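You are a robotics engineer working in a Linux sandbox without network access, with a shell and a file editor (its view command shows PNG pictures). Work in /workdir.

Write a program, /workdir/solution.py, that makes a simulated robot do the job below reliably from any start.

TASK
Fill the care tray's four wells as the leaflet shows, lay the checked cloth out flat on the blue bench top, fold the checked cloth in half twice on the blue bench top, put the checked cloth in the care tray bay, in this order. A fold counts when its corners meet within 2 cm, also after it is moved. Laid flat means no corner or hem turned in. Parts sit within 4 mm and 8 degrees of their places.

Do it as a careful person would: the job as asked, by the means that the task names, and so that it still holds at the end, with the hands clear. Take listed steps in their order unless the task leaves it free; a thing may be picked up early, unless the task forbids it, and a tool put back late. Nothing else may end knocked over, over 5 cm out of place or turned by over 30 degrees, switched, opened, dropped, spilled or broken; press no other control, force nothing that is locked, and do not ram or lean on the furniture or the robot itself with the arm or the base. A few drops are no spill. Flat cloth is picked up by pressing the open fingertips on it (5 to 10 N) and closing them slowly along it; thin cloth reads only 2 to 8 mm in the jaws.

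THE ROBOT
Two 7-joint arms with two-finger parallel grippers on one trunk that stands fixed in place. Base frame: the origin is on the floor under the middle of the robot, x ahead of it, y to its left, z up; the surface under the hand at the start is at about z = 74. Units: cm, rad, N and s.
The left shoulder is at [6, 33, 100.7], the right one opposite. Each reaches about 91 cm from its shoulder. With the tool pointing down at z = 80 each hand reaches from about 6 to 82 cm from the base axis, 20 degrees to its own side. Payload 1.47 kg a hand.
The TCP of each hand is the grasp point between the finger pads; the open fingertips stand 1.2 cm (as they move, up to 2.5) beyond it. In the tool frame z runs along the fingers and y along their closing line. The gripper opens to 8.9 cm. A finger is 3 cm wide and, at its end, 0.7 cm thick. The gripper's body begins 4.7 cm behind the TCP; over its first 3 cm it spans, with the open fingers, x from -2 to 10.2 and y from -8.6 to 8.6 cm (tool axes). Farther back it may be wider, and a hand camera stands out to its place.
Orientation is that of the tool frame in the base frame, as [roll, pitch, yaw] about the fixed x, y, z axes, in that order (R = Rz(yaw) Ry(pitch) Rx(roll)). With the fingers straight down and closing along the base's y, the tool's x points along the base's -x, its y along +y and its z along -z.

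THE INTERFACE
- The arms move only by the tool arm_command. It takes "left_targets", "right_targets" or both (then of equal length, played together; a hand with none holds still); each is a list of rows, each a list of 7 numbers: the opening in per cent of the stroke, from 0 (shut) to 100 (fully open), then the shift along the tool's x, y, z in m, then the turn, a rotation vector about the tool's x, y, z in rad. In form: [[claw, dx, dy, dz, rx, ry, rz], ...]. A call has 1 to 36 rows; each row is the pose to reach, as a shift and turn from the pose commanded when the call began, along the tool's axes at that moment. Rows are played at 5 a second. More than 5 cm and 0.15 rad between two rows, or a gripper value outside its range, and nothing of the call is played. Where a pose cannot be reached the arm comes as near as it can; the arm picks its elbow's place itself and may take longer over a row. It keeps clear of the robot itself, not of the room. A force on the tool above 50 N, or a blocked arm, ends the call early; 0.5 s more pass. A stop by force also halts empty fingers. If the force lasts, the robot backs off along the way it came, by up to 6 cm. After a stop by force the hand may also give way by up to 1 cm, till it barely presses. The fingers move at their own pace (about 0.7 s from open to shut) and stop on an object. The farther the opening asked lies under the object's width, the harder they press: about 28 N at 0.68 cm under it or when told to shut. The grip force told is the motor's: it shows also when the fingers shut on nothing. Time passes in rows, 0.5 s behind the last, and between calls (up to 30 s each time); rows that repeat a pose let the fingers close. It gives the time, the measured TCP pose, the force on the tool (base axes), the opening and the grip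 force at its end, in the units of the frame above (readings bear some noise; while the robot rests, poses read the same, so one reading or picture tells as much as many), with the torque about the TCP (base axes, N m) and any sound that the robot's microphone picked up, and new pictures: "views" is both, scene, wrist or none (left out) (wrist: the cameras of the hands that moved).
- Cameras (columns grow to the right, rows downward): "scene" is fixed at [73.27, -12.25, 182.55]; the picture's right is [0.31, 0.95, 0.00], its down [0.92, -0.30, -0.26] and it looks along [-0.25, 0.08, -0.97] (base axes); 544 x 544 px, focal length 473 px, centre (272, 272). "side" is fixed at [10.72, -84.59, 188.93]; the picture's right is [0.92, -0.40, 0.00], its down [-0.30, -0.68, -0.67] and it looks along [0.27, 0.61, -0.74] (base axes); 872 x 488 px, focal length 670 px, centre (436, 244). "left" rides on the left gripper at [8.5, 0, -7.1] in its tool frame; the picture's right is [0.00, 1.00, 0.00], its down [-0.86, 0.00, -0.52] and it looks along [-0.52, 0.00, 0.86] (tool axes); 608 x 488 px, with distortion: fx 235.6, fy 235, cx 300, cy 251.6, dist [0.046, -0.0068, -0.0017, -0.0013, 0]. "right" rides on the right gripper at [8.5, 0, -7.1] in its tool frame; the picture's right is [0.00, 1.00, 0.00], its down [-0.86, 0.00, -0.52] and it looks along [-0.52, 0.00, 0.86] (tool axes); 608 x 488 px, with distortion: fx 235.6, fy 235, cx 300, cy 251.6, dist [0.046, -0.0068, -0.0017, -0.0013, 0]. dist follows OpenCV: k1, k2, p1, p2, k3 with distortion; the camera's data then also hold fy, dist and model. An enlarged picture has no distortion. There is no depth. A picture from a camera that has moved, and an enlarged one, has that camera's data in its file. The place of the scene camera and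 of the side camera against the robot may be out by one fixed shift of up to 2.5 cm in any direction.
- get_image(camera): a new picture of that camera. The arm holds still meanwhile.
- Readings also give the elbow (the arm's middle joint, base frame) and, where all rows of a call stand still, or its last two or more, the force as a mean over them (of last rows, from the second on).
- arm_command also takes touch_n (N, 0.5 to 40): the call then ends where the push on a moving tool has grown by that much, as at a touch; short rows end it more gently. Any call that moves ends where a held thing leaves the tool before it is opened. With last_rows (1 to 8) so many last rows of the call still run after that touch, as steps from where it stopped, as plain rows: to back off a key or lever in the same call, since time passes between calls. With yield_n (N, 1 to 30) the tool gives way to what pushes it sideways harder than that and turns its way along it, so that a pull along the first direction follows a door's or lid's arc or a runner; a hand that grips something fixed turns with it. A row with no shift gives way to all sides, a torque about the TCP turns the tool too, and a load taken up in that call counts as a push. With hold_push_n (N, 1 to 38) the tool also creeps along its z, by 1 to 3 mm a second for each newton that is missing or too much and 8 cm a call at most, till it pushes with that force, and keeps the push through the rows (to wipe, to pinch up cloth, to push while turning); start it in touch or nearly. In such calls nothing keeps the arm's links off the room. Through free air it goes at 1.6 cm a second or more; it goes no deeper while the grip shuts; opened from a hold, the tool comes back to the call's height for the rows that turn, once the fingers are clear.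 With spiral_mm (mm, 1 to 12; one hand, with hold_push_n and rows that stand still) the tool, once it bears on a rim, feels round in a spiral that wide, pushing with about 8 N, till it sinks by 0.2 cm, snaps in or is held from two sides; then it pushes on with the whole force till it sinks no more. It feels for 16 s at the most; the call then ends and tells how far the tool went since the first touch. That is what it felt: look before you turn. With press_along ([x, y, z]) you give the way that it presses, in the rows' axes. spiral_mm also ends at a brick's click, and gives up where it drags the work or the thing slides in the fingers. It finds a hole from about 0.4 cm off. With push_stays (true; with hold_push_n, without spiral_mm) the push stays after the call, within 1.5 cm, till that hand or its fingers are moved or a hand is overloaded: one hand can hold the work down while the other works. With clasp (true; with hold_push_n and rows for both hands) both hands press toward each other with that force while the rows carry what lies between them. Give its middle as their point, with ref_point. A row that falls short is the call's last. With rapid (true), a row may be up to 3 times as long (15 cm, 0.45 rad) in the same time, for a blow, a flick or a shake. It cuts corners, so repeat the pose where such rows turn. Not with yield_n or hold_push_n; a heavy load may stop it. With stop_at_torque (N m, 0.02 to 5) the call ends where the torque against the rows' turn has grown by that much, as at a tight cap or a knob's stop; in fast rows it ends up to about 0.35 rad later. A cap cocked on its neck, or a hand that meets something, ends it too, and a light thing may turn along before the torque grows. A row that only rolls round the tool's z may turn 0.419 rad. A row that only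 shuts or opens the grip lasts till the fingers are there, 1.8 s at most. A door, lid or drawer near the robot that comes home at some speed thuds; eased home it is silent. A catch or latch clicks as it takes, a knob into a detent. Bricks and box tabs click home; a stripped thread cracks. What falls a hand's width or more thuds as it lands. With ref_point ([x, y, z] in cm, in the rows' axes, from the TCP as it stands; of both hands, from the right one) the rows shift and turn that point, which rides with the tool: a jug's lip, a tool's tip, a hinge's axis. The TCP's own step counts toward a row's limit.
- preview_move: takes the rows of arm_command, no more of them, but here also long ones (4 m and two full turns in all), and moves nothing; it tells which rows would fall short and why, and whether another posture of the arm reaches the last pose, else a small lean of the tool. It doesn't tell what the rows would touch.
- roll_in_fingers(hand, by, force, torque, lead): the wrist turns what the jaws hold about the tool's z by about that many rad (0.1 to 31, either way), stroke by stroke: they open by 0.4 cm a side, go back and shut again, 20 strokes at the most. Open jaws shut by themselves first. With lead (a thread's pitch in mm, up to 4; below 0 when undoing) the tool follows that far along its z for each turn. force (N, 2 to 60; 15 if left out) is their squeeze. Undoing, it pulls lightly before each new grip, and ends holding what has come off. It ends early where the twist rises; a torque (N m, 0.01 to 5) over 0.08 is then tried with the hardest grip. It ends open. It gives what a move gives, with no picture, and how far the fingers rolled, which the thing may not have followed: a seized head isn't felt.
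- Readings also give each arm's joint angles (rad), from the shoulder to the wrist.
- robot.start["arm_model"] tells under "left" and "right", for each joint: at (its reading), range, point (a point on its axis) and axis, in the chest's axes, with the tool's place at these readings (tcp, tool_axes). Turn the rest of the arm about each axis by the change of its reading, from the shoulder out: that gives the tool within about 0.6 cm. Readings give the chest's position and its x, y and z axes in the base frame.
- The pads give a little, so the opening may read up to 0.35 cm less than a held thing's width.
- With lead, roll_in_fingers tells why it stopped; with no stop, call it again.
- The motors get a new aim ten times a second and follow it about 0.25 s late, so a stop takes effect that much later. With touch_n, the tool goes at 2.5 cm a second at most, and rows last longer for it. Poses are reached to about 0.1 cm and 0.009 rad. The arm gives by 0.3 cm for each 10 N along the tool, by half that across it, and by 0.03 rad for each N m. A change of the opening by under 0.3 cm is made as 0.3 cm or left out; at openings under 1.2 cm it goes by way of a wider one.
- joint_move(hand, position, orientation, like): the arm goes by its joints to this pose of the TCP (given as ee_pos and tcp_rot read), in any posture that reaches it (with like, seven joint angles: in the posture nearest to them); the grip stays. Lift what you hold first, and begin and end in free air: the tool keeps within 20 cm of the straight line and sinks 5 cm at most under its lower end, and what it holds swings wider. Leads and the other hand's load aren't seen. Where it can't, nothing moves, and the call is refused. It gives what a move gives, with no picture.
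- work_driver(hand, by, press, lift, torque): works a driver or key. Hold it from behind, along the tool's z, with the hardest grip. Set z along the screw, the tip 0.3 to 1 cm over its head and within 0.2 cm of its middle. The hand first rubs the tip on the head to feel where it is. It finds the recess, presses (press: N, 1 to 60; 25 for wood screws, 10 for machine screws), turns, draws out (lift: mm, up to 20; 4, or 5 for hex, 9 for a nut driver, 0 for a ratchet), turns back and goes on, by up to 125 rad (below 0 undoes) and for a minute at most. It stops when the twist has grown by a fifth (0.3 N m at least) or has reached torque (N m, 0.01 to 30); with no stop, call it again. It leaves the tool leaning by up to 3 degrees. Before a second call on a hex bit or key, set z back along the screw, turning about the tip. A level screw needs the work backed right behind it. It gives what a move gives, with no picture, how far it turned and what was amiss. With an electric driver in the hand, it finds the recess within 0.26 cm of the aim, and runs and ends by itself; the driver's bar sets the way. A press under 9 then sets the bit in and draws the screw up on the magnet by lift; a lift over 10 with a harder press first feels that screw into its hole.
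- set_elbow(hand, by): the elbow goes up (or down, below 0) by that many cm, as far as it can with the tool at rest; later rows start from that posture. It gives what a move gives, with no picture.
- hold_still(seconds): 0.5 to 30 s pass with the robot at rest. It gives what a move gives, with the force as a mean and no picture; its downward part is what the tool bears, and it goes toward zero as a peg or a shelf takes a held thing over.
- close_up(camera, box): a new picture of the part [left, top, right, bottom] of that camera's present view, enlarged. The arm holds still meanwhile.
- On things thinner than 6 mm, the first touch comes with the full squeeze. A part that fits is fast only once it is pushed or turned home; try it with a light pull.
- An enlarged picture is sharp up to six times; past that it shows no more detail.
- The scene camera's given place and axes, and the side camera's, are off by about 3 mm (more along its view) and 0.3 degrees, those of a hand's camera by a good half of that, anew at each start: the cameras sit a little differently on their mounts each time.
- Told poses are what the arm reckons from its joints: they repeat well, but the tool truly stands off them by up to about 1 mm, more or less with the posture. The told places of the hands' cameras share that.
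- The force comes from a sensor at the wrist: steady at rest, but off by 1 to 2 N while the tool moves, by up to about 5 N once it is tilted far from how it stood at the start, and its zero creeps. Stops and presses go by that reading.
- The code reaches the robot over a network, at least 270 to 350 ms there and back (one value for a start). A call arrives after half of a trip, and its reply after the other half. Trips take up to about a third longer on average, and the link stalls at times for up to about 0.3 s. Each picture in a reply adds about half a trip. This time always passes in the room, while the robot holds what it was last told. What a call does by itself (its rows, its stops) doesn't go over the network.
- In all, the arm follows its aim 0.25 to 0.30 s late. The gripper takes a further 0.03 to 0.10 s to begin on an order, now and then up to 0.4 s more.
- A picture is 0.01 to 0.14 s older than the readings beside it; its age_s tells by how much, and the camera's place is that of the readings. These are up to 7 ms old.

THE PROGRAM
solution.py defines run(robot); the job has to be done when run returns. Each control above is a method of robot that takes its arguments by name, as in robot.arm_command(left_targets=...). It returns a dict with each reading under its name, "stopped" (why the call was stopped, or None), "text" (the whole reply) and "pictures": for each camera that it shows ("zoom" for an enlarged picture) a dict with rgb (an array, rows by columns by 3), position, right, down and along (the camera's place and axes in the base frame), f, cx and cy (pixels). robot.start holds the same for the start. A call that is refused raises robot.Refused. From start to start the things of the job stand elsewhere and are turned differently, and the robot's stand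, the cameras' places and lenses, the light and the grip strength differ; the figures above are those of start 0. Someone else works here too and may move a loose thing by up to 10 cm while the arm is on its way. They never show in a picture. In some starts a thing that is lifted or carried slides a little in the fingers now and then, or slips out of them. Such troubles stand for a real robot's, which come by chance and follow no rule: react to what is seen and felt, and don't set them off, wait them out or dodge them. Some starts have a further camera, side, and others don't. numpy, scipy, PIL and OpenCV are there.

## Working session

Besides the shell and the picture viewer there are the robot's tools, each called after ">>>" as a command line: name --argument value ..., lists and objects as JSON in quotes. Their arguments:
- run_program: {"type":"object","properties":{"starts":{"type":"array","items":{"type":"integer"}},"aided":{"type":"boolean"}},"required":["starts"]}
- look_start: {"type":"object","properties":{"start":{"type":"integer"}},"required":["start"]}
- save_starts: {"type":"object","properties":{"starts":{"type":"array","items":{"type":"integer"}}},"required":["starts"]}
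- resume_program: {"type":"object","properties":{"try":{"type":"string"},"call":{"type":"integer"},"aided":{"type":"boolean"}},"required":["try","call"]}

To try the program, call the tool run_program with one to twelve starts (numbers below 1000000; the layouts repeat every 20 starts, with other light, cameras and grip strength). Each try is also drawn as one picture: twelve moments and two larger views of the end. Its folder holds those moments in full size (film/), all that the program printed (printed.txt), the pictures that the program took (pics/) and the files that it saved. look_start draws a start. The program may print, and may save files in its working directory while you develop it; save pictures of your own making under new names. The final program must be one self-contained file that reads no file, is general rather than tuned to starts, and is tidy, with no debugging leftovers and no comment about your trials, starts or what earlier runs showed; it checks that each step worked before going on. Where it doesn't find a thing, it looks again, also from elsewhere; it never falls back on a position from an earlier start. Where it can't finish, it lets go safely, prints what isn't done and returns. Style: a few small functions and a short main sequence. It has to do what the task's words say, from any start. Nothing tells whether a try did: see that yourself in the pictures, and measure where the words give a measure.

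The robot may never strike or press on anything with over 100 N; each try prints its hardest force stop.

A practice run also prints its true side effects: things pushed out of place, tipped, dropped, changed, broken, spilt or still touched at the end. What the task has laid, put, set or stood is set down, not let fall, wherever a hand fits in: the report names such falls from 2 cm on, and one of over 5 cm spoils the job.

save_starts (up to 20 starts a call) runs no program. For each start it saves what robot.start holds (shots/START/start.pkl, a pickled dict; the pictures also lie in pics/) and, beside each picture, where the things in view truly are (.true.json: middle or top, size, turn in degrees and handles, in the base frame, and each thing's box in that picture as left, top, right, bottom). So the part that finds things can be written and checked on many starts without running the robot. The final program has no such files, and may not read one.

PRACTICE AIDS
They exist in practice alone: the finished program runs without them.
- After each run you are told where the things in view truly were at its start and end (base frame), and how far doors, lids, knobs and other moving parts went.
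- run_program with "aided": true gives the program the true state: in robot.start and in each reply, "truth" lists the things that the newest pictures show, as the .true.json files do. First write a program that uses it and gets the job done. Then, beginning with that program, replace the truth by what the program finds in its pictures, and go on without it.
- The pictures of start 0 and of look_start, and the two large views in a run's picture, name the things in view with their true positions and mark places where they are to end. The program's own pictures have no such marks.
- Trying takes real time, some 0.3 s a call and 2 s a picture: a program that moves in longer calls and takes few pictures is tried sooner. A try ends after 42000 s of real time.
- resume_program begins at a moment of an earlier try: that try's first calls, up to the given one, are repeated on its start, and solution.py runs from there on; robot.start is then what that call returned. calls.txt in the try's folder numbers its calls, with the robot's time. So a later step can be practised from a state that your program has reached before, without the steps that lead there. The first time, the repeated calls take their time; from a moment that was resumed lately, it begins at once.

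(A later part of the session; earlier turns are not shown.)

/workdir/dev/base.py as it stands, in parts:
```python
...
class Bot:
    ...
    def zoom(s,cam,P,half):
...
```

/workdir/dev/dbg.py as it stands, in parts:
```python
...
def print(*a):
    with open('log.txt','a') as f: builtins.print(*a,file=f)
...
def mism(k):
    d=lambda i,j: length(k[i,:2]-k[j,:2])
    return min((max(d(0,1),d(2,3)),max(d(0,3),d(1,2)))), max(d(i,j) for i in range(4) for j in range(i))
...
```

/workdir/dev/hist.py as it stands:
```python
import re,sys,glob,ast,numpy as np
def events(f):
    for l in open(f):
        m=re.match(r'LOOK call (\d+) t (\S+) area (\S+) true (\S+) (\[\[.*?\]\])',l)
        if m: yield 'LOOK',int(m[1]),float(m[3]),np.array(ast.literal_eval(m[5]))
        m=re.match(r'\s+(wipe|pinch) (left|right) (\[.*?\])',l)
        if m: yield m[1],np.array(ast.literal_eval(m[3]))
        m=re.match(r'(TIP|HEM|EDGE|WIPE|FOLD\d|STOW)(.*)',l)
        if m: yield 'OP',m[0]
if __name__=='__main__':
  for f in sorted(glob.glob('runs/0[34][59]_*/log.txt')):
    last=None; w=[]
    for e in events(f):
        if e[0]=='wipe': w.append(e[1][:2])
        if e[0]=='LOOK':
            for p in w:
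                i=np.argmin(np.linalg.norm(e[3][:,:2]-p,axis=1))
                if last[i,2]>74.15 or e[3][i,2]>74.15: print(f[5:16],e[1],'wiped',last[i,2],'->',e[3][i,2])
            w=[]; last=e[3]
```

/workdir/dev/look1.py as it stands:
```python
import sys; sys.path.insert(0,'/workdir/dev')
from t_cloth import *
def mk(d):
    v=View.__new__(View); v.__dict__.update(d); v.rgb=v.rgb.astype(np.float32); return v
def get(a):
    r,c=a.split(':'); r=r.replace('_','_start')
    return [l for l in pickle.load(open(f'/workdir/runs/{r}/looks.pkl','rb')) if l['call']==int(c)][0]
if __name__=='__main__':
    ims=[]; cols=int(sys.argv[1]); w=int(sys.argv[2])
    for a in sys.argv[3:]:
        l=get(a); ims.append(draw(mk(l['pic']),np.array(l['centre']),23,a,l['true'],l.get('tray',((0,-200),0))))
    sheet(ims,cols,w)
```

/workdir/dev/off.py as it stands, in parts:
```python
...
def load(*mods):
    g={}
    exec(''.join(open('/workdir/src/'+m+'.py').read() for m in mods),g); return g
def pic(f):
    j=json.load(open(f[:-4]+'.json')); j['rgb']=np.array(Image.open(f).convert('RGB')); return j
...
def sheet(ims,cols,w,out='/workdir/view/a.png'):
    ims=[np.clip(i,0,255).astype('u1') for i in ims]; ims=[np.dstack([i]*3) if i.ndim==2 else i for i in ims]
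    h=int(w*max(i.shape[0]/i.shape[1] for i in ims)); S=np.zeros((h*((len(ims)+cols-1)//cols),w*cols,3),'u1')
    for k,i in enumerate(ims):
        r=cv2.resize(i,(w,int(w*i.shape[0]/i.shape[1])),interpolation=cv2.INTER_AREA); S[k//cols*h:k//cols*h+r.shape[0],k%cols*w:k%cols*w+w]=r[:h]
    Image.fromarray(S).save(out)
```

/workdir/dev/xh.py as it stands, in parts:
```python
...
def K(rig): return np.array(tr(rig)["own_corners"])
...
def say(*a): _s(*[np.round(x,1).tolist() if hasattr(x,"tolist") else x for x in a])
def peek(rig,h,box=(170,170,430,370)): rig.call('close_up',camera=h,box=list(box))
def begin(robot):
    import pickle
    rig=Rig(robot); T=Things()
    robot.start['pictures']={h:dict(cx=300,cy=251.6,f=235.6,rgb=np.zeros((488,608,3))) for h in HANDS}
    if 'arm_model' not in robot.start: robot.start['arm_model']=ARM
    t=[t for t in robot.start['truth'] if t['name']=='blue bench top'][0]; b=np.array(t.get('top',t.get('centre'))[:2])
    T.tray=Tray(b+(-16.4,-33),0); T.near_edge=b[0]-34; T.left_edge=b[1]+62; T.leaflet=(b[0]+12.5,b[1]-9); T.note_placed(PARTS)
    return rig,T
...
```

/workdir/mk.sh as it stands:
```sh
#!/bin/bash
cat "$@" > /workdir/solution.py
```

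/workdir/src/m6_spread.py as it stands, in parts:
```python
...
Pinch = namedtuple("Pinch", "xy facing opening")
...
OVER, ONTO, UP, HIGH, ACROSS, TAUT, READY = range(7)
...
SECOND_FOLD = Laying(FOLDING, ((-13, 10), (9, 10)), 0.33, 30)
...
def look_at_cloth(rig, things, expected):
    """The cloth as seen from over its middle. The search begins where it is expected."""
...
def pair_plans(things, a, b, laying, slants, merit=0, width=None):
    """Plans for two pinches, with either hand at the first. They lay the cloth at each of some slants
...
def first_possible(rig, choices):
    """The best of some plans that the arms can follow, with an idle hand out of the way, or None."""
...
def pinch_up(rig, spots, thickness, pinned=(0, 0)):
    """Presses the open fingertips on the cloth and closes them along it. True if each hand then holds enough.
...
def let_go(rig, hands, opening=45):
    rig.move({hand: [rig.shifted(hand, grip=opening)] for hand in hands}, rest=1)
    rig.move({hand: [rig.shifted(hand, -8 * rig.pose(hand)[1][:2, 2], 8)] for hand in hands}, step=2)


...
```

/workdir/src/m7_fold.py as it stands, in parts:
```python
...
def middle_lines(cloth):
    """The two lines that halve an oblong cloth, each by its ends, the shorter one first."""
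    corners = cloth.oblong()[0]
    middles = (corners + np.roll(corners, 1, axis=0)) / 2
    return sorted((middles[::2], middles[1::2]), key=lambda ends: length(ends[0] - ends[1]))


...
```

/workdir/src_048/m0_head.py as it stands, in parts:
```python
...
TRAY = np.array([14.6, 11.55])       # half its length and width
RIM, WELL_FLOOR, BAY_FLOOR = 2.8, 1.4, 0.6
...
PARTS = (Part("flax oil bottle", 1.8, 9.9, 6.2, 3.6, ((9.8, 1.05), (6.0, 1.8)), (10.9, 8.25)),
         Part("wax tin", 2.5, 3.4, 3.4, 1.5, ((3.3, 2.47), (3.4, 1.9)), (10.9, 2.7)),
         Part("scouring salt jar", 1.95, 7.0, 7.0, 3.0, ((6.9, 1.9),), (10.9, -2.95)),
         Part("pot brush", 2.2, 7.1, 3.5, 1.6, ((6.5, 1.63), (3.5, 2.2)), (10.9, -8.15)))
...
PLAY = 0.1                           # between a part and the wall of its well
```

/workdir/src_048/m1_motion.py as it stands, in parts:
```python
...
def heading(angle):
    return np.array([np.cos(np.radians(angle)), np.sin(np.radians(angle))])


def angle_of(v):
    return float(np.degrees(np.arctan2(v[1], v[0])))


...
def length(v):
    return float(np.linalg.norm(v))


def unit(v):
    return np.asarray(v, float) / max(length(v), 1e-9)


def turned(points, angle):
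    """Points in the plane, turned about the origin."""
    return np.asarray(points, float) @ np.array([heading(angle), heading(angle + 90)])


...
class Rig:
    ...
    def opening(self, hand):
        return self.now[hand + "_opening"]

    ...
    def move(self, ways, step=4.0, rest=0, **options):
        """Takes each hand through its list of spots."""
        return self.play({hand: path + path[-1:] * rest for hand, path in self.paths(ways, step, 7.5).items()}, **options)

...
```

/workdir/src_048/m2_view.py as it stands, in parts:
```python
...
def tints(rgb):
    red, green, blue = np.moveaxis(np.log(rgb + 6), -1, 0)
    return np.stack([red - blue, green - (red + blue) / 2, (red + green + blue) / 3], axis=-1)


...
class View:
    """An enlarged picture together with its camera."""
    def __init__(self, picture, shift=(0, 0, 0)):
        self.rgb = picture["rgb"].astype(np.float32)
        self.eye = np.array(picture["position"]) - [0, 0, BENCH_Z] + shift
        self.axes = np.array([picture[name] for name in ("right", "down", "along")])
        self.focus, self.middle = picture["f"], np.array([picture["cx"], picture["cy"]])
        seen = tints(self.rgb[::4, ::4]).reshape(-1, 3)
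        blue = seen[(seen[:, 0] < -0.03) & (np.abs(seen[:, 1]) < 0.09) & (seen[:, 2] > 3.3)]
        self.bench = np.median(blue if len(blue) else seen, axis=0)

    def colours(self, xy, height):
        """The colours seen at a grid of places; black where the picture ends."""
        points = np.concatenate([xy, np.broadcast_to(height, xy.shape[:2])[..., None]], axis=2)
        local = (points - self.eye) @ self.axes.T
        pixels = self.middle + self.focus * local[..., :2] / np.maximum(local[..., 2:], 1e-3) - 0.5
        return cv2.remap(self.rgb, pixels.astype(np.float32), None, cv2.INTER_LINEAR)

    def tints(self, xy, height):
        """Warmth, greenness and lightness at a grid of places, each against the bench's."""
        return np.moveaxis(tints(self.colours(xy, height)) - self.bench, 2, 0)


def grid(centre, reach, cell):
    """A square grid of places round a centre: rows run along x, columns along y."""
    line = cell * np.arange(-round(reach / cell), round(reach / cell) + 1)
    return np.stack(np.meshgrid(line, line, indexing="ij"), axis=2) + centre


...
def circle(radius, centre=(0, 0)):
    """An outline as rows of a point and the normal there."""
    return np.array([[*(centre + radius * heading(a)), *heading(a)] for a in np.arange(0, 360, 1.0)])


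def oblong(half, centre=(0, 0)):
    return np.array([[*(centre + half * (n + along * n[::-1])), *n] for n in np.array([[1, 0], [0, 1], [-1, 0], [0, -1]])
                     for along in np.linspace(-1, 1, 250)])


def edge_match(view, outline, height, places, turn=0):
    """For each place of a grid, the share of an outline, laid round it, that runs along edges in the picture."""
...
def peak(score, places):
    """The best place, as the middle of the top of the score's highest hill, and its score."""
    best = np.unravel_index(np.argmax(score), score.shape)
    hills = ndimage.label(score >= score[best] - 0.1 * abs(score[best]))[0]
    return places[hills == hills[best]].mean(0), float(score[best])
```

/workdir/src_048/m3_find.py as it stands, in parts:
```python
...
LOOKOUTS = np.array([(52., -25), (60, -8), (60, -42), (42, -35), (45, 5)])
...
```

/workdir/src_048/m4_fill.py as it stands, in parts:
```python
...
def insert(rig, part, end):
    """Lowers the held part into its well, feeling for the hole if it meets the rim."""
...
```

View /workdir/view/a.png

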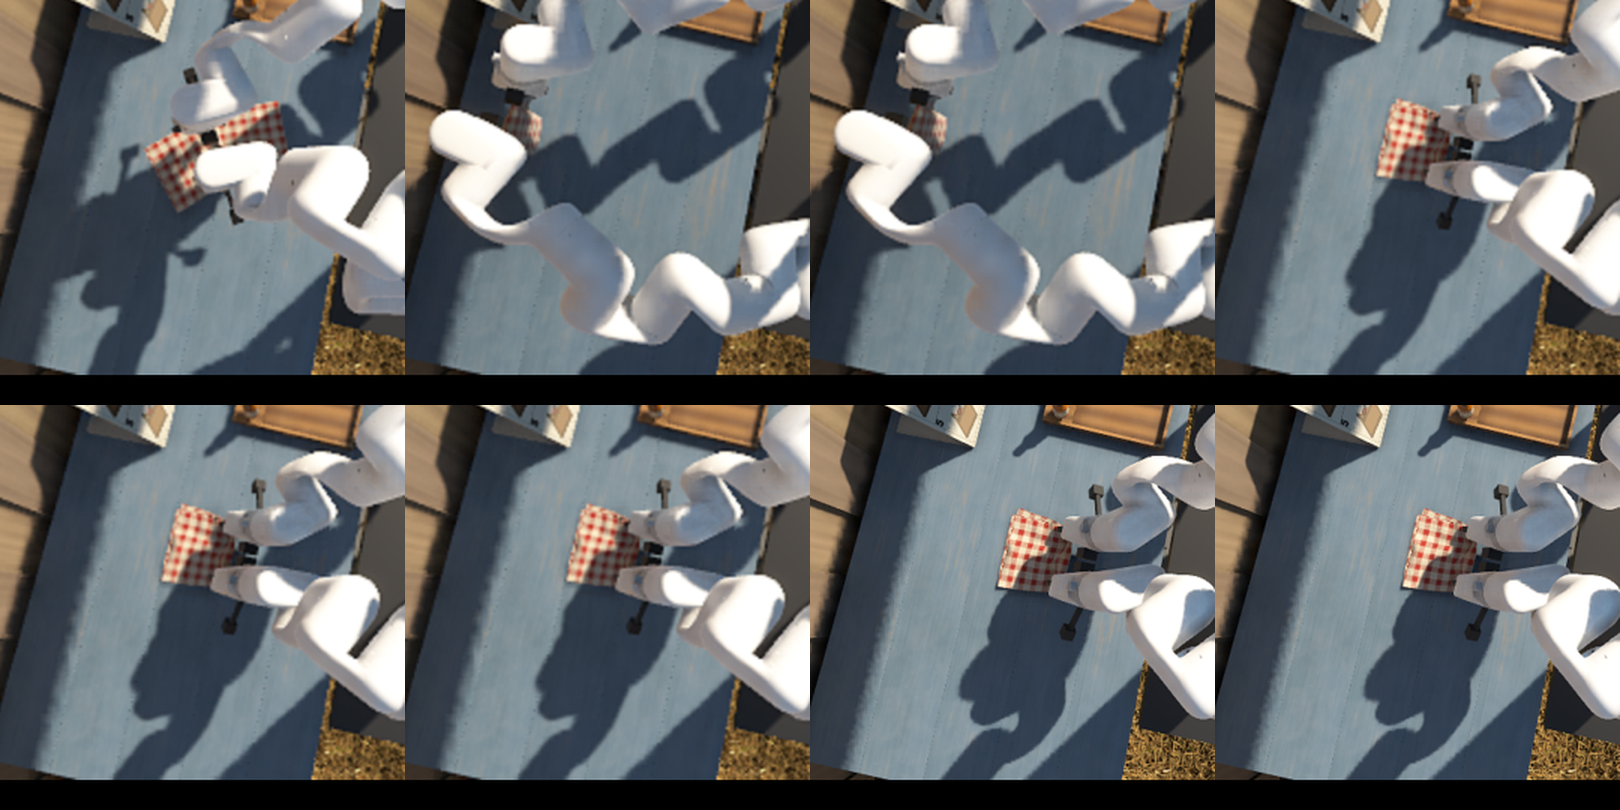

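```bash
cd /workdir && cat dev/x1.py dev/x2.py | cut -c1-260; for r in 041 042 043 044; do echo == $r; cat runs/${r}_start14/printed.txt | cut -c1-900; done; grep -h -A1 "FOLD1" runs/039*/log.txt | head -5 | cut -c1-100; grep -n -B6 "FOLD2" runs/039*/log.txt | grep -E "pinch|FOLD2" | sed 's/ q \[.*//' | cut -c1-170
```

```text
ROUNDS=10
def K(rig): return np.array(tr(rig)['own_corners'])
def peek(rig,h): rig.call('close_up',camera=h,box=[200,190,400,340])
def trial(rig,h,xy,yaw,opening,force,lean=(0,0),dg=7):
    rig.move({h:[spot(xy,8,yaw,opening,lean),spot(xy,0.8,yaw,opening,lean)]})
    gs=[opening]*5+list(np.arange(opening-dg,14,-dg))+[0]*4
    rig.play({h:[spot(xy,0.8,yaw,g,lean) for g in gs]},hold_push_n=force)
    rig.move({h:[rig.shifted(h,up=0.3)]},rest=2); peek(rig,h)
    say('F',force,'op',opening,'->',rig.opening(h),rig.now[h+'_finger_force'])
    rig.move({h:[rig.shifted(h,up=-0.3)]})
    rig.play({h:[spot(xy,rig.at(h)[2],yaw,g,lean) for g in (0,15,30,45,opening,opening)]},hold_push_n=2)
    rig.move({h:[rig.shifted(h,up=6)]})
def layers(rig):
    park(rig,'right'); rig.swing('left',spot((48,20),18,60,59)); peek(rig,'left')
    k=K(rig); a=(k[0,:2]+k[3,:2])/2; b=(k[1,:2]+k[2,:2])/2; m=(a+b)/2; u=unit(a-b); inw=turned(u,-90); yaw=angle_of(-inw)
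    for s,(ins,op,F) in zip((-11,-3.7,3.7,11),((1.5,59,6),(1.5,59,14),(1.5,59,2.5),(0.6,59,6))):
        trial(rig,'left',m+s*u+ins*inw,yaw,op,F)
def tuck(rig):
    h='right'; park(rig,'left'); k=K(rig); c=k[1,:2]; inw=unit(k[3,:2]-c); yaw=angle_of(inw)-90
    rig.swing(h,spot(c-3*inw,6,yaw+90,0)); peek(rig,h); say(K(rig)[1])
    for F in (1.5,6):
        p=K(rig)[1,:2]-0.7*inw
        rig.move({h:[spot(p,4,yaw,0),spot(p,0.7,yaw,0)]})
        rig.play({h:[spot(p+d*inw,0.7,yaw,0) for d in (0,0,0,0,0,.3,.6,1,1.5,2,2.5,3,3)]},hold_push_n=F); peek(rig,h); say(F,K(rig)[1])
        rig.move({h:[rig.shifted(h,-3*inw,5)]}); peek(rig,h); say(K(rig)[1])
def run(robot):
    rig=Rig(robot)
    (layers if rig.now['t']>700 else tuck)(rig)
ROUNDS=10
def K(rig): return np.array(tr(rig)['own_corners'])
def peek(rig,h): rig.call('close_up',camera=h,box=[200,190,400,340])
def trial(rig,S,force,dg=7):
    opening=S['left'][4]
    say(rig.move({h:[s+[0,0,4,0,0,0,0],s] for h,s in S.items()}))
    gs=[opening]*5+list(np.arange(opening-dg,14,-dg))+[0]*4+[15,15]+[0]*4
    rig.play({h:[np.r_[s[:4],g,s[5:]] for g in gs] for h,s in S.items()},hold_push_n=force)
    rig.move({h:[rig.shifted(h,up=0.3)] for h in S},rest=2); peek(rig,'left')
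    say('F',force,'op',opening,'->',[(rig.opening(h),rig.now[h+'_finger_force']) for h in S])
    rig.move({h:[rig.shifted(h,up=-0.3)] for h in S})
    rig.play({h:[np.r_[s[:2],rig.at(h)[2],s[3],g,s[5:]] for g in (0,15,30,45,opening,opening+10,opening+10)] for h,s in S.items()},hold_push_n=4)
    rig.move({h:[rig.shifted(h,up=4)] for h in S})
def run(robot):
    rig=Rig(robot)
    k=K(rig); a=(k[0,:2]+k[3,:2])/2; b=(k[1,:2]+k[2,:2])/2; m=(a+b)/2; u=unit(a-b); inw=turned(u,-90); yaw=angle_of(-inw)
    P=lambda ins,op:{'left':spot(m+ins*inw,0.6,yaw,op),'right':spot(m+15*inw,0.6,yaw+180,op)}
    S=P(1.5,59); rig.move({'left':[S['left']+[*(-7*inw),16,0,0,0,0]],'right':[S['right']+[*(7*inw),16,0,0,0,0]]})
    for ins,op,F in ((2.2,59,6),(2.8,59,6),(3.4,59,6)): trial(rig,P(ins,op),F)
== 041
F 6 op 59 -> 1.04 24.3; F 14 op 59 -> 1.29 25.9; F 2.5 op 59 -> 0.81 11.6; F 6 op 59 -> 0.52 5.3; 
== 042
F 6 op 59.0 -> [(0.22, 27.9), (0.41, 28.1)]; F 14 op 59.0 -> [(0.22, 27.8), (0.7, 6.4)]; F 6 op 59.0 -> [(0.44, 18.1), (0.44, 28.0)]; F 6 op 80.0 -> [(0.48, 3.5), (0.41, 27.9)]; 
== 043
True; F 6 op 59.0 -> [(0.3, 5.2), (0.41, 28.0)]; True; F 6 op 59.0 -> [(0.22, 27.8), (0.67, 10.3)]; True; F 6 op 59.0 -> [(0.41, 27.9), (0.41, 27.7)]; 
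== 044
0.52 [[65.7, 1.4, 74.6], [37.1, 17.6, 74.3], [36.9, 17.8, 74.1], [65.7, 1.3, 74.1]]; [[65.6, 1.4, 74.6], [37.1, 17.6, 74.3], [36.9, 17.8, 74.1], [65.5, 1.3, 74.1]]; 0.63 10.2 [[65.1, 2.9, 74.4], [39.0, 17.8, 74.3], [38.8, 18.0, 74.1], [65.1, 2.8, 74.1]]; [[63.5, 12.5, 76.0], [60.6, 11.6, 75.8], [60.6, 11.8, 75.4], [61.8, 12.0, 75.3]]; [[56.2, 12.7, 74.9], [55.0, 12.1, 74.1], [56.4, 12.1, 74.2], [56.6, 12.4, 74.3]]; [[56.3, 12.7, 74.9], [55.0, 12.1, 74.1], [56.4, 12.1, 74.1], [56.6, 12.4, 74.3]] (1.3999999999999986, 1.6278820596099721); 
FOLD1 120
LOOK call 177 t 435.1 area 51.3 true 0.51 [[66.5, 16.0, 74.5], [66.5, 16.1, 74.4], [37.2, -0.4, 74.1
--
FOLD1 -60
LOOK call 221 t 554.0 area 52.0 true 0.51 [[58.9, 29.5, 74.1], [58.7, 29.6, 74.1], [29.3, 13.0, 74.3
runs/039_start0/log.txt-125-   pinch left [44.6, 20.0, 0.3, 119.6, 0.0, -0.1, -0.2] F [0.8, -1.1, 1.1] open 0.56 ff 4.7
runs/039_start0/log.txt-126-   pinch right [51.4, 8.4, 0.2, -60.1, 0.0, 0.5, 0.1] F [0.2, 0.7, 2.4] open 0.56 ff 5.4
runs/039_start0/log.txt:130:FOLD2 180
runs/039_start14/log.txt-181-   pinch left [51.5, 9.5, 0.2, 59.7, 0.0, 0.0, -0.0] F [0.8, -0.3, 2.5] open 0.22 ff 28.4
runs/039_start14/log.txt-182-   pinch right [44.7, -2.0, 0.2, -120.1, 0.0, 0.0, -0.0] F [0.8, 1.8, 2.5] open 0.48 ff 5.9
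runs/039_start14/log.txt:183:FOLD2 FAILED 180
runs/039_start14/log.txt-187-   pinch left [51.6, 9.4, 0.2, 58.8, 0.0, 0.3, -0.2] F [0.6, -0.6, 2.0] open 0.22 ff 27.6
runs/039_start14/log.txt-188-   pinch right [44.7, -1.9, 0.1, -121.0, 0.0, 0.1, 0.1] F [0.5, 1.8, 2.0] open 0.59 ff 9.9
runs/039_start14/log.txt:189:FOLD2 FAILED 180
runs/039_start18/log.txt-136-   pinch left [51.3, 9.8, 0.3, 60.4, 0.0, -0.1, -0.0] F [0.7, -0.4, 2.4] open 0.76 ff 5.5
runs/039_start18/log.txt-137-   pinch right [44.5, -2.0, 0.3, -119.5, 0.0, 0.3, 0.3] F [1.0, 1.7, 3.0] open 0.69 ff 3.1
runs/039_start18/log.txt:141:FOLD2 180
```

```bash
cd /workdir && cat dev/e7.py | cut -c1-220; cat runs/020*/printed.txt | cut -c1-160 | head -20; cat > dev/x8.py <<'E'
def run(robot):
    rig,T=begin(robot)
    cl=look_at_cloth(rig,T,K(rig)[:,:2].mean(0)+(-4,6))
    crease, hems = sorted(middle_lines(cl)[0], key=lambda xy: -xy @ heading(120)); al=unit(hems-crease)
    ps=[p for f in angle_of(al)+np.array([90,-90]) for p in pair_plans(T,Pinch(hems-1.6*al,f,55),Pinch(crease+2.0*al,f,55),SECOND_FOLD,(0,)) if heading(p.direction)[0]<0]
    plan=first_possible(rig,ps); W=plan.ways
    def rel(tag):
        k=K(rig); k-=k.mean(0); say('\n',tag,np.c_[-k[:,0],k[:,1:]],round(mism(k)[1],1))
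    rig.move({h:w[OVER:ONTO] for h,w in W.items()})
    rig.move({h:[w[ONTO]+[0,0,4,0,0,0,0]] for h,w in W.items()})
    for h,w in W.items():
        pinch_up(rig,{h:w[ONTO]},0.3); k=K(rig); say('\n',h,rig.opening(h),rig.now[h+'_finger_force'],turned(k[:,:2]-hems,-angle_of(al))); peek(rig,h)
    rig.move({h:w[UP:READY+1] for h,w in W.items()},step=2.5,rest=3); rel('hang')
    rig.move({h:w[READY+1:] for h,w in W.items()},step=2); rel('laid')
    let_go(rig,W,30); rel('free')
E
./mk.sh src/m[0-7]*.py dev/dbg.py dev/xh.py dev/x8.py
```

```text
def probe(b,h,xy,R,op,force,n,tag,shift=np.zeros(3)):
    b.go(**{h:[([*xy,Z+8],R,op),([*xy,Z+3.0],R,op)]})
    p=b.pose(h)[0]
    gs=[op]*3+list(np.linspace(op,17,n+1)[1:])+[0]*4
    b.play({h:[(p+shift*(op-g)/100*4.44,R,g) for g in gs]},hold_push_n=force)
    b.info(h,tag); cc(b); fz(b,[h])
    p=b.pose(h)[0]
    b.play({h:[(p-shift*g/100*4.44,R,g) for g in [0]+list(np.linspace(17,op,5))+[op]]},hold_push_n=4)
    b.go(**{h:[(b.pose(h)[0]+[0,0,6],)]}); cc(b)
def run(robot):
    b=Bot(robot); cc(b)
    probe(b,'left',(52.7,19),down(0),45,6,4,'T1 45 6N')
    probe(b,'left',(52.7,19),down(0),90,10,18,'T2 90 10N')
    probe(b,'left',(52.7,19),down(0),60,20,10,'T3 60 20N')
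    probe(b,'left',(52.7,19),down(0),60,3,10,'T4 60 3N')
    top(b,'left',(46,20))
  corners [[54.2, 36.1, 74.1], [54.2, 2.3, 74.4], [54.0, 3.1, 75.0], [54.1, 35.4, 75.3]] open 0.53 top 75.3
T1 45 6N left t 264.4 p [52.79, 19.02, 76.77] F [0.7, 0.3, 5.6] open 0.56 ff 4.6 stop None
  corners [[55.9, 33.9, 74.1], [56.1, 4.2, 74.4], [55.7, 4.9, 74.9], [55.7, 33.2, 75.3]] open 0.48 top 75.8
  corners [[55.0, 35.3, 74.1], [55.2, 2.7, 74.4], [54.9, 3.5, 74.9], [54.8, 34.7, 75.4]] open 0.49 top 75.4
T2 90 10N left t 281.0 p [52.96, 18.84, 76.71] F [0.6, 0.3, 9.0] open 0.68 ff 5.2 stop None
  corners [[57.0, 31.4, 74.1], [57.4, 6.2, 74.4], [56.9, 6.9, 74.9], [56.8, 30.7, 75.3]] open 0.44 top 77.5
  corners [[55.5, 34.6, 74.1], [56.1, 3.4, 74.4], [55.8, 4.2, 74.9], [55.1, 34.2, 75.4]] open 0.5 top 75.8
T3 60 20N left t 292.4 p [53.25, 18.81, 76.75] F [-1.7, 2.2, 20.4] open 0.84 ff 27.7 stop None
  corners [[56.7, 32.0, 74.1], [57.3, 5.9, 74.4], [56.9, 6.5, 75.0], [56.3, 31.6, 75.4]] open 0.43 top 77.4
  corners [[55.6, 34.5, 74.1], [56.6, 4.4, 74.3], [56.3, 5.1, 74.9], [55.2, 34.1, 75.4]] open 0.49 top 76.0
T4 60 3N left t 309.3 p [52.75, 18.93, 76.79] F [-0.2, 0.3, 2.7] open 0.68 ff 4.9 stop None
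  corners [[57.0, 31.7, 74.1], [57.5, 6.4, 74.4], [57.1, 7.1, 74.9], [56.6, 31.3, 75.4]] open 0.44 top 77.3
  corners [[55.9, 34.2, 74.1], [56.9, 4.9, 74.3], [56.5, 5.6, 74.9], [55.6, 33.8, 75.4]] open 0.48 top 76.5
```

>>> resume_program --try "045_start41" --call 156 --aided true

```text
start 41: the program ran to its end; ended at 425 s after 19 calls; force stops 0; side effects: none; picture: runs/052_start41/film.png
truly, at the start (base frame, cm): flax oil bottle middle [58.6, -4.9, 78.9], turned -87.0 degrees; wax tin middle [47.1, -9.7, 75.7], turned -107.0 degrees; scouring salt jar middle [55.4, -44.1, 77.5], turned 109.0 degrees; pot brush middle [59.6, -28.4, 77.5], turned 105.0 degrees; checked cloth middle [46.2, 34.8, 75.7], its own corners [[42.7, 39.3, 74.1], [34.9, 35.6, 74.7], [52.8, 34.6, 74.7], [55.0, 43.1, 74.1]], 28% lying open; blue bench top top [53.0, 5.0, 74.0], turned -90.0 degrees; care tray bay top [33.5, -28.0, 74.6], turned -90.0 degrees; care tray middle [36.6, -28.0, 75.4], turned -90.0 degrees; leaflet middle [75.9, -28.8, 87.3], turned -90.0 degrees
truly, at the end (base frame, cm): flax oil bottle middle [47.8, -20.0, 80.3], turned -87.0 degrees; wax tin middle [47.5, -25.7, 77.1], turned 124.0 degrees; scouring salt jar middle [47.4, -31.3, 78.9], turned 112.0 degrees; pot brush middle [47.1, -36.6, 78.9], turned 110.0 degrees; checked cloth middle [48.0, 14.1, 74.4], its own corners [[55.4, 6.3, 74.1], [56.2, 6.2, 74.4], [56.4, 6.3, 74.2], [56.0, 6.7, 74.1]], 26% lying open; blue bench top top [53.0, 5.0, 74.0], turned -90.0 degrees; care tray bay top [33.7, -27.8, 74.6], turned -92.0 degrees; care tray middle [36.7, -27.9, 75.4], turned -92.0 degrees
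2: 51% (0.4) 
 right 0.56 19.4 [[1.3, -14.6], [0.7, 15.0], [0.4, 15.4], [1.0, -14.5]]; 
 left 0.43 17.7 [[0.1, -14.7], [-0.2, 15.0], [-0.5, 15.3], [-0.2, -14.6]]; 
 hang [[1.4, 0.0, 0.0], [-1.7, -0.3, 0.4], [-0.6, 0.0, -0.3], [0.9, 0.3, -0.1]] 3.1; 
 laid [[0.6, -0.1, -0.1], [-0.2, -0.2, 0.2], [-0.4, -0.1, 0.0], [-0.0, 0.3, -0.1]] 1.0; 
 free [[0.6, -0.1, -0.1], [-0.2, -0.2, 0.2], [-0.4, -0.1, 0.0], [-0.0, 0.3, -0.1]] 1.0;
```

```bash
cd /workdir && cat runs/047_start42/printed.txt | cut -c1-900; echo; python3 dev/hist.py | head -30; cat dev/t_cloth.py | cut -c1-220; cat dev/off.py | cut -c1-200
```

```text
pinched [1.1, 0.3, 0.1] hand [4.6, 0.2] 0.16; down [-0.6, 0.2, 0.1] hand [3.1, 0.4] 0.16; released [-2.5, 0.2, 0.1] hand [3.0, 5.0] 3.96; stroked [-2.6, -0.2, 0.1] hand [2.6, 7.9] 0.0; Traceback (most recent call last):
  File "<frozen runpy>", line 203, in _run_module_as_main
  File "<frozen runpy>", line 88, in _run_code
  File "solution.py", line 1461, in run
    cl=look_at_cloth(rig,T,np.array([52.,12])); cs,g=cl.oblong(); say(g)
  File "solution.py", line 974, in look_at_cloth
    view = snapshot(rig, hand, centre, 32)
  File "solution.py", line 1431, in snapshot
    _last[0]=v=_snap(*a,**k); _last[0]=dict(v.__dict__,rgb=v.rgb.astype('u1')); return v
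               ~~~~~^^^^^^^^
  File "solution.py", line 286, in snapshot
    lens = rig.robot.start["pictures"][hand]
           ~~~~~~~~~~~~~~~~~~~~~~~~~~~^^^^^^
KeyError: 'right'

039_start0/ 159 wiped 74.5 -> 74.1
039_start0/ 203 wiped 74.2 -> 74.1
039_start14 299 wiped 74.5 -> 74.5
039_start18 181 wiped 74.8 -> 74.4
039_start18 225 wiped 74.4 -> 74.3
039_start8/ 204 wiped 74.5 -> 74.4
039_start9/ 231 wiped 74.4 -> 74.3
045_start45 298 wiped 74.2 -> 74.2
045_start46 261 wiped 74.2 -> 74.1
045_start46 261 wiped 74.2 -> 74.1
045_start46 381 wiped 74.8 -> 74.6
045_start47 137 wiped 74.4 -> 74.3
045_start50 217 wiped 74.2 -> 74.1
045_start50 418 wiped 74.5 -> 74.3
045_start51 241 wiped 74.3 -> 74.3
045_start52 211 wiped 74.7 -> 74.6
045_start53 242 wiped 74.2 -> 74.2
045_start55 200 wiped 74.2 -> 74.1
045_start56 164 wiped 74.3 -> 74.2
import sys; sys.path.insert(0,'/workdir/dev')
from off import *
g=load('m0_head','m1_motion','m2_view','m3_find','m5_cloth'); globals().update(g)
def draw(v,c,r,tag,true=None,tray=((0,-200),0)):
    P=grid(c,r,0.1); cl=Cloth(v,P,Tray(np.array(tray[0]),tray[1]),tray[0][0]-17.7)
    im=(255*(v.colours(P,0.2)/255)**0.7)[::-1,::-1].astype('u1').copy()
    px=lambda p:(int((c[1]+r-p[1])*10),int((c[0]+r-p[0])*10))
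    cv2.putText(im,tag+' %d%%'%(cl.share*100),(3,16),0,.6,(255,255,0),2)
    if cl.share<=SCRAP: return im
    cv2.polylines(im,[np.array([px(p) for p in cl.outline])],True,(0,255,0),1)
    for k in true if true is not None else []: cv2.circle(im,px(k),6,(255,0,255),2)
    for i,a in cl.tips():
        hs=cl.corner(i); h=hs[0]; col=(255,255,0) if h.sure>0.5 else (0,0,0)
        cv2.putText(im,'%.1f%s%s'%(h.sure,'-+'[int(h.kind>0)],'-+'[int(h.side>0)]),(px(h.xy)[0]-20,px(h.xy)[1]-6),0,.55,col,2)
        if h.sure>0.5:
            for way,hh in zip((1,-1),hs):
                e,run=cl.hem_end(i,way,hh.kind)
                if e: cv2.line(im,px(hh.xy+.5*hh.inward),px(e.xy+.5*e.inward),(0,255,255),2)
    return im
def centre_of(v):
    d=v.axes.T@np.r_[(np.array(v.rgb.shape[1::-1])/2-v.middle)/v.focus,1]; return v.eye[:2]+d[:2]*v.eye[2]/-d[2]
if __name__=='__main__':
    ims=[]
    for f in '005_start0/pics/027 006_start0/pics/049 008_start0/pics/088 009_start0/pics/114 017_start0/pics/108 017_start0/pics/151 017_start0/pics/192 018_start0/pics/110 018_start0/pics/117 025_start0/pics/138'.split
        v=View(pic(f'/workdir/runs/{f}_zoom.png')); ims.append(draw(v,centre_of(v),26,f[:3]))
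    for n in (0,2,3,4,5,6,11,14,16,19):
        T=truth(n); v=View(pic(zooms(n)[1])); ims.append(draw(v,np.array(T['checked cloth']['centre'][:2]),20,str(n),T['checked cloth']['own_corners']))
    sheet(ims,5,370)
import json,glob,pickle,numpy as np,cv2,os
from PIL import Image
def load(*mods):
    g={}
    exec(''.join(open('/workdir/src/'+m+'.py').read() for m in mods),g); return g
def pic(f):
    j=json.load(open(f[:-4]+'.json')); j['rgb']=np.array(Image.open(f).convert('RGB')); return j
def zooms(n): return sorted(glob.glob(f'/workdir/data/{n}/pics/*zoom.png'))
def truth(n): return pickle.load(open(f'/workdir/data/{n}/truth.pkl','rb'))
def sheet(ims,cols,w,out='/workdir/view/a.png'):
    ims=[np.clip(i,0,255).astype('u1') for i in ims]; ims=[np.dstack([i]*3) if i.ndim==2 else i for i in ims]
    h=int(w*max(i.shape[0]/i.shape[1] for i in ims)); S=np.zeros((h*((len(ims)+cols-1)//cols),w*cols,3),'u1')
    for k,i in enumerate(ims):
        r=cv2.resize(i,(w,int(w*i.shape[0]/i.shape[1])),interpolation=cv2.INTER_AREA); S[k//cols*h:k//cols*h+r.shape[0],k%cols*w:k%cols*w+w]=r[:h]
    Image.fromarray(S).save(out)
```

```bash
cd /workdir
cat > dev/t_bench.py <<'E'
import sys,glob; sys.path.insert(0,'/workdir/dev')
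from look1 import *
for r in sorted(glob.glob('/workdir/runs/04[5]*/looks.pkl')+glob.glob('/workdir/runs/039*/looks.pkl')):
    l=pickle.load(open(r,'rb'))[0]; v=mk(l['pic']); s=tints(v.rgb[::4,::4]).reshape(-1,3)
    H,e=np.histogramdd(s,bins=(60,30,30),range=((-1.5,1.5),(-.45,.45),(2,5.6))); H=ndimage.gaussian_filter(H,1); i=np.unravel_index(H.argmax(),H.shape)
    print(r[14:25],v.bench.round(2),'mode',np.round([(e[k][i[k]]+e[k][i[k]+1])/2 for k in range(3)],2),'blue share %.2f'%((s[:,0]<-0.03)&(abs(s[:,1])<.09)&(s[:,2]>3.3)).mean())
E
python3 dev/t_bench.py; python3 dev/look1.py 1 500 045_43:74; python3 - <<'E'
import sys; sys.path.insert(0,'/workdir/dev')
from look1 import *
l=get('045_43:74'); a=np.array(Image.open('/workdir/view/a.png')); sheet([a,l['pic']['rgb'],np.array(Image.open(sorted(glob.glob('/workdir/runs/045_start43/pics/*zoom.png'))[0]).convert('RGB'))],3,500)
E
```

```text
039_start0/ [-0.18  0.03  5.01] mode [-0.17  0.05  5.06] blue share 0.71
039_start14 [-0.29  0.01  4.73] mode [-0.27  0.02  4.82] blue share 0.83
039_start18 [-0.27  0.02  4.69] mode [-0.27  0.02  4.7 ] blue share 0.75
039_start4/ [-0.27  0.02  4.97] mode [-0.27  0.05  4.94] blue share 0.76
039_start8/ [-0.12  0.02  5.34] mode [-0.12  0.02  5.3 ] blue share 0.57
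039_start9/ [-0.27  0.04  5.01] mode [-0.27  0.05  5.06] blue share 0.70
045_start41 [-0.24  0.03  4.66] mode [-0.22  0.05  4.7 ] blue share 0.78
045_start42 [-0.17  0.04  4.9 ] mode [-0.17  0.05  4.94] blue share 0.73
045_start43 [-0.35 -0.    4.06] mode [0.03 0.02 5.06] blue share 0.09
045_start45 [-0.34  0.    4.8 ] mode [-0.48  0.02  4.7 ] blue share 0.73
045_start46 [-0.29  0.02  5.04] mode [-0.27  0.02  5.06] blue share 0.76
045_start47 [-0.27  0.05  4.88] mode [-0.27  0.05  4.94] blue share 0.73
045_start50 [-0.18  0.02  5.08] mode [-0.17  0.02  5.06] blue share 0.75
045_start51 [-0.13  0.02  5.32] mode [-0.12  0.02  5.3 ] blue share 0.72
045_start52 [-0.11  0.    4.74] mode [-0.12  0.02  4.7 ] blue share 0.68
045_start53 [-0.18  0.05  4.96] mode [-0.17  0.05  4.94] blue share 0.75
045_start55 [-0.22  0.03  4.94] mode [-0.22  0.05  4.94] blue share 0.67
045_start56 [-0.33  0.01  4.84] mode [-0.22  0.02  5.06] blue share 0.72
```

View /workdir/view/a.png

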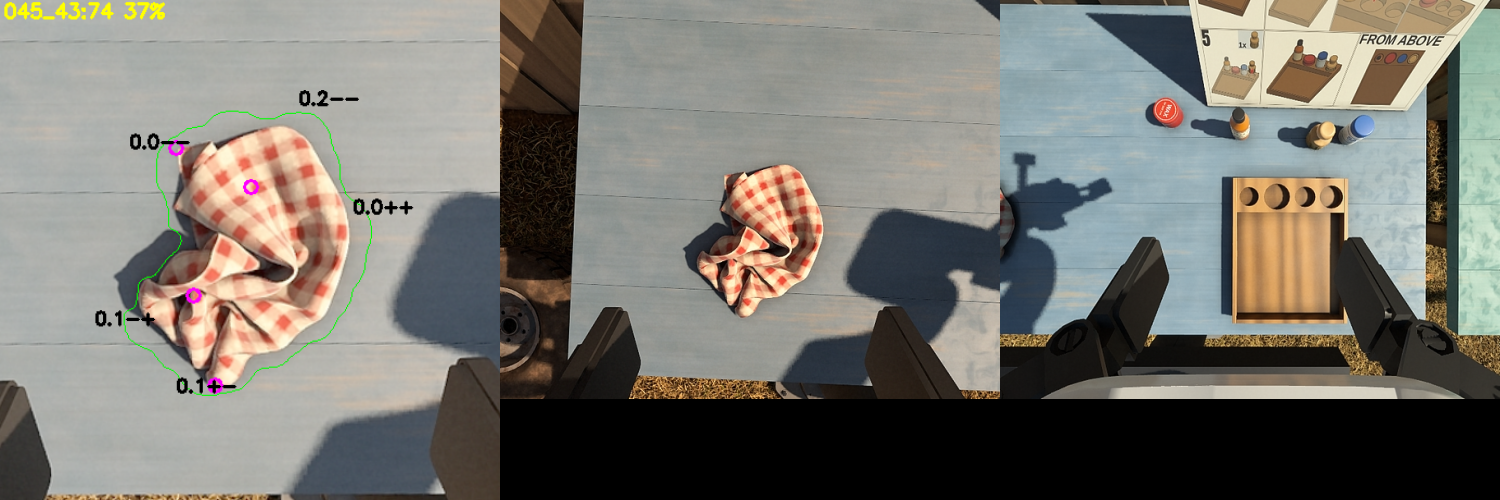

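```bash
cd /workdir && python3 - <<'E'
p='src/m2_view.py'; s=open(p).read()
old=s[s.index("        blue = seen["):s.index("    def colours")]
new='''        plain = (np.abs(seen[:, 1]) < 0.09) & (seen[:, 2] > 3.3)
        blue = seen[plain & (seen[:, 0] < np.clip(np.median(seen[:, 0]) + 0.08, -0.03, 0.2))]
        self.bench = np.median(blue if len(blue) else seen, axis=0)

'''
s=s.replace(old,new); open(p,'w').write(s)
E
cat > dev/t_tray.py <<'E'
import sys,glob; sys.path.insert(0,'/workdir/dev')
from off import *
g=load('m0_head','m1_motion','m2_view','m3_find'); globals().update(g)
ims=[]
for r in sys.argv[1:]:
    fs=sorted(glob.glob(f'/workdir/runs/{r}/pics/*zoom.png'),key=lambda f:int(f.split('/')[-1].split('_')[0]))
    for f in fs:
        p=pic(f)
        if p['along'][2]<-0.99 and p['position'][1]<-5 and p['position'][2]>105:
            v=View(p); c=min(LOOKOUTS,key=lambda l:length(l-v.eye[:2]))
            if length(c-v.eye[:2])>2: continue
            outline = np.vstack([oblong(TRAY)] + [circle(part.radius + PLAY, part.well) for part in PARTS]); places=grid(c,30,0.2)
            res=sorted(((*peak(edge_match(v, outline, RIM, places, t), places), t) for t in range(-40,41,2)),key=lambda x:-x[1])
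            print(r,f[-13:-9],c,[(np.round(a,1).tolist(),round(b,2),t) for a,b,t in res[:1]]); ims.append(p['rgb'])
sheet(ims[-8:],4,400)
E
python3 dev/t_tray.py 045_start51 045_start52 045_start53 045_start56
```

```text
045_start51 /005 [ 52. -25.] [([36.5, -33.0], 0.89, 0)]
045_start51 /335 [ 52. -25.] [([36.5, -33.3], 0.64, 0)]
045_start51 /350 [ 52. -25.] [([36.5, -33.3], 0.64, 0)]
045_start51 /379 [ 52. -25.] [([36.4, -33.2], 0.63, 0)]
045_start51 /381 [60. -8.] [([34.6, -31.7], 0.33, 0)]
045_start51 /383 [ 60. -42.] [([34.8, -32.4], 0.42, 0)]
045_start51 /385 [ 42. -35.] [([36.7, -33.1], 0.75, 0)]
045_start51 /400 [ 52. -25.] [([36.4, -33.3], 0.63, 0)]
045_start51 /402 [60. -8.] [([34.4, -31.8], 0.31, 2)]
045_start51 /404 [ 60. -42.] [([36.6, -33.1], 0.4, 0)]
045_start51 /406 [ 42. -35.] [([36.7, -33.1], 0.74, 0)]
045_start52 /005 [ 52. -25.] [([46.3, -23.0], 0.91, 0)]
045_start52 /046 [ 52. -25.] [([46.4, -23.1], 0.85, 0)]
045_start52 /088 [ 52. -25.] [([46.4, -23.0], 0.84, 0)]
045_start52 /301 [ 52. -25.] [([46.5, -23.0], 0.71, 0)]
045_start52 /316 [ 52. -25.] [([46.5, -23.0], 0.71, 0)]
045_start53 /005 [ 52. -25.] [([51.2, -22.9], 0.91, 0)]
045_start53 /336 [ 52. -25.] [([51.5, -22.9], 0.71, 0)]
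045_start53 /351 [ 52. -25.] [([51.5, -22.9], 0.72, 0)]
045_start53 /363 [ 52. -25.] [([51.5, -22.9], 0.71, 0)]
045_start53 /366 [60. -8.] [([51.3, -22.9], 0.47, -2)]
045_start53 /368 [ 60. -42.] [([51.4, -22.4], 0.59, 0)]
045_start53 /370 [ 42. -35.] [([51.5, -22.8], 0.63, 0)]
045_start53 /376 [ 52. -25.] [([51.5, -22.9], 0.71, 0)]
045_start53 /378 [60. -8.] [([51.4, -22.9], 0.46, -2)]
045_start53 /381 [ 60. -42.] [([51.3, -22.3], 0.6, 0)]
045_start53 /383 [ 42. -35.] [([51.5, -22.8], 0.63, 0)]
045_start53 /389 [ 52. -25.] [([51.5, -22.9], 0.72, 0)]
045_start53 /391 [60. -8.] [([51.3, -22.8], 0.47, -2)]
045_start53 /393 [ 60. -42.] [([51.3, -22.3], 0.6, 0)]
045_start53 /396 [ 42. -35.] [([51.5, -22.8], 0.63, 0)]
045_start56 /005 [ 52. -25.] [([51.4, -37.6], 0.86, 0)]
045_start56 /008 [60. -8.] [([51.6, -37.4], 0.79, 0)]
045_start56 /010 [ 60. -42.] [([51.6, -37.7], 0.92, 0)]
045_start56 /072 [ 52. -25.] [([51.5, -37.6], 0.7, 0)]
045_start56 /251 [ 52. -25.] [([51.5, -37.7], 0.52, 0)]
045_start56 /266 [ 52. -25.] [([51.6, -37.7], 0.51, 0)]
045_start56 /279 [ 52. -25.] [([51.6, -37.5], 0.51, -2)]
045_start56 /281 [60. -8.] [([51.6, -37.0], 0.49, 0)]
045_start56 /283 [ 60. -42.] [([51.7, -37.7], 0.77, 0)]
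045_start56 /286 [ 42. -35.] [([51.7, -37.7], 0.61, 0)]
045_start56 /294 [ 52. -25.] [([51.5, -37.5], 0.51, -2)]
045_start56 /297 [60. -8.] [([51.5, -36.9], 0.49, 0)]
045_start56 /299 [ 60. -42.] [([51.7, -37.6], 0.76, 0)]
045_start56 /301 [ 42. -35.] [([51.7, -37.7], 0.6, 0)]
045_start56 /310 [ 52. -25.] [([51.5, -37.5], 0.52, -2)]
045_start56 /312 [60. -8.] [([51.6, -37.1], 0.49, 0)]
045_start56 /314 [ 60. -42.] [([51.7, -37.7], 0.75, 0)]
045_start56 /316 [ 42. -35.] [([51.7, -37.7], 0.6, 0)]
```

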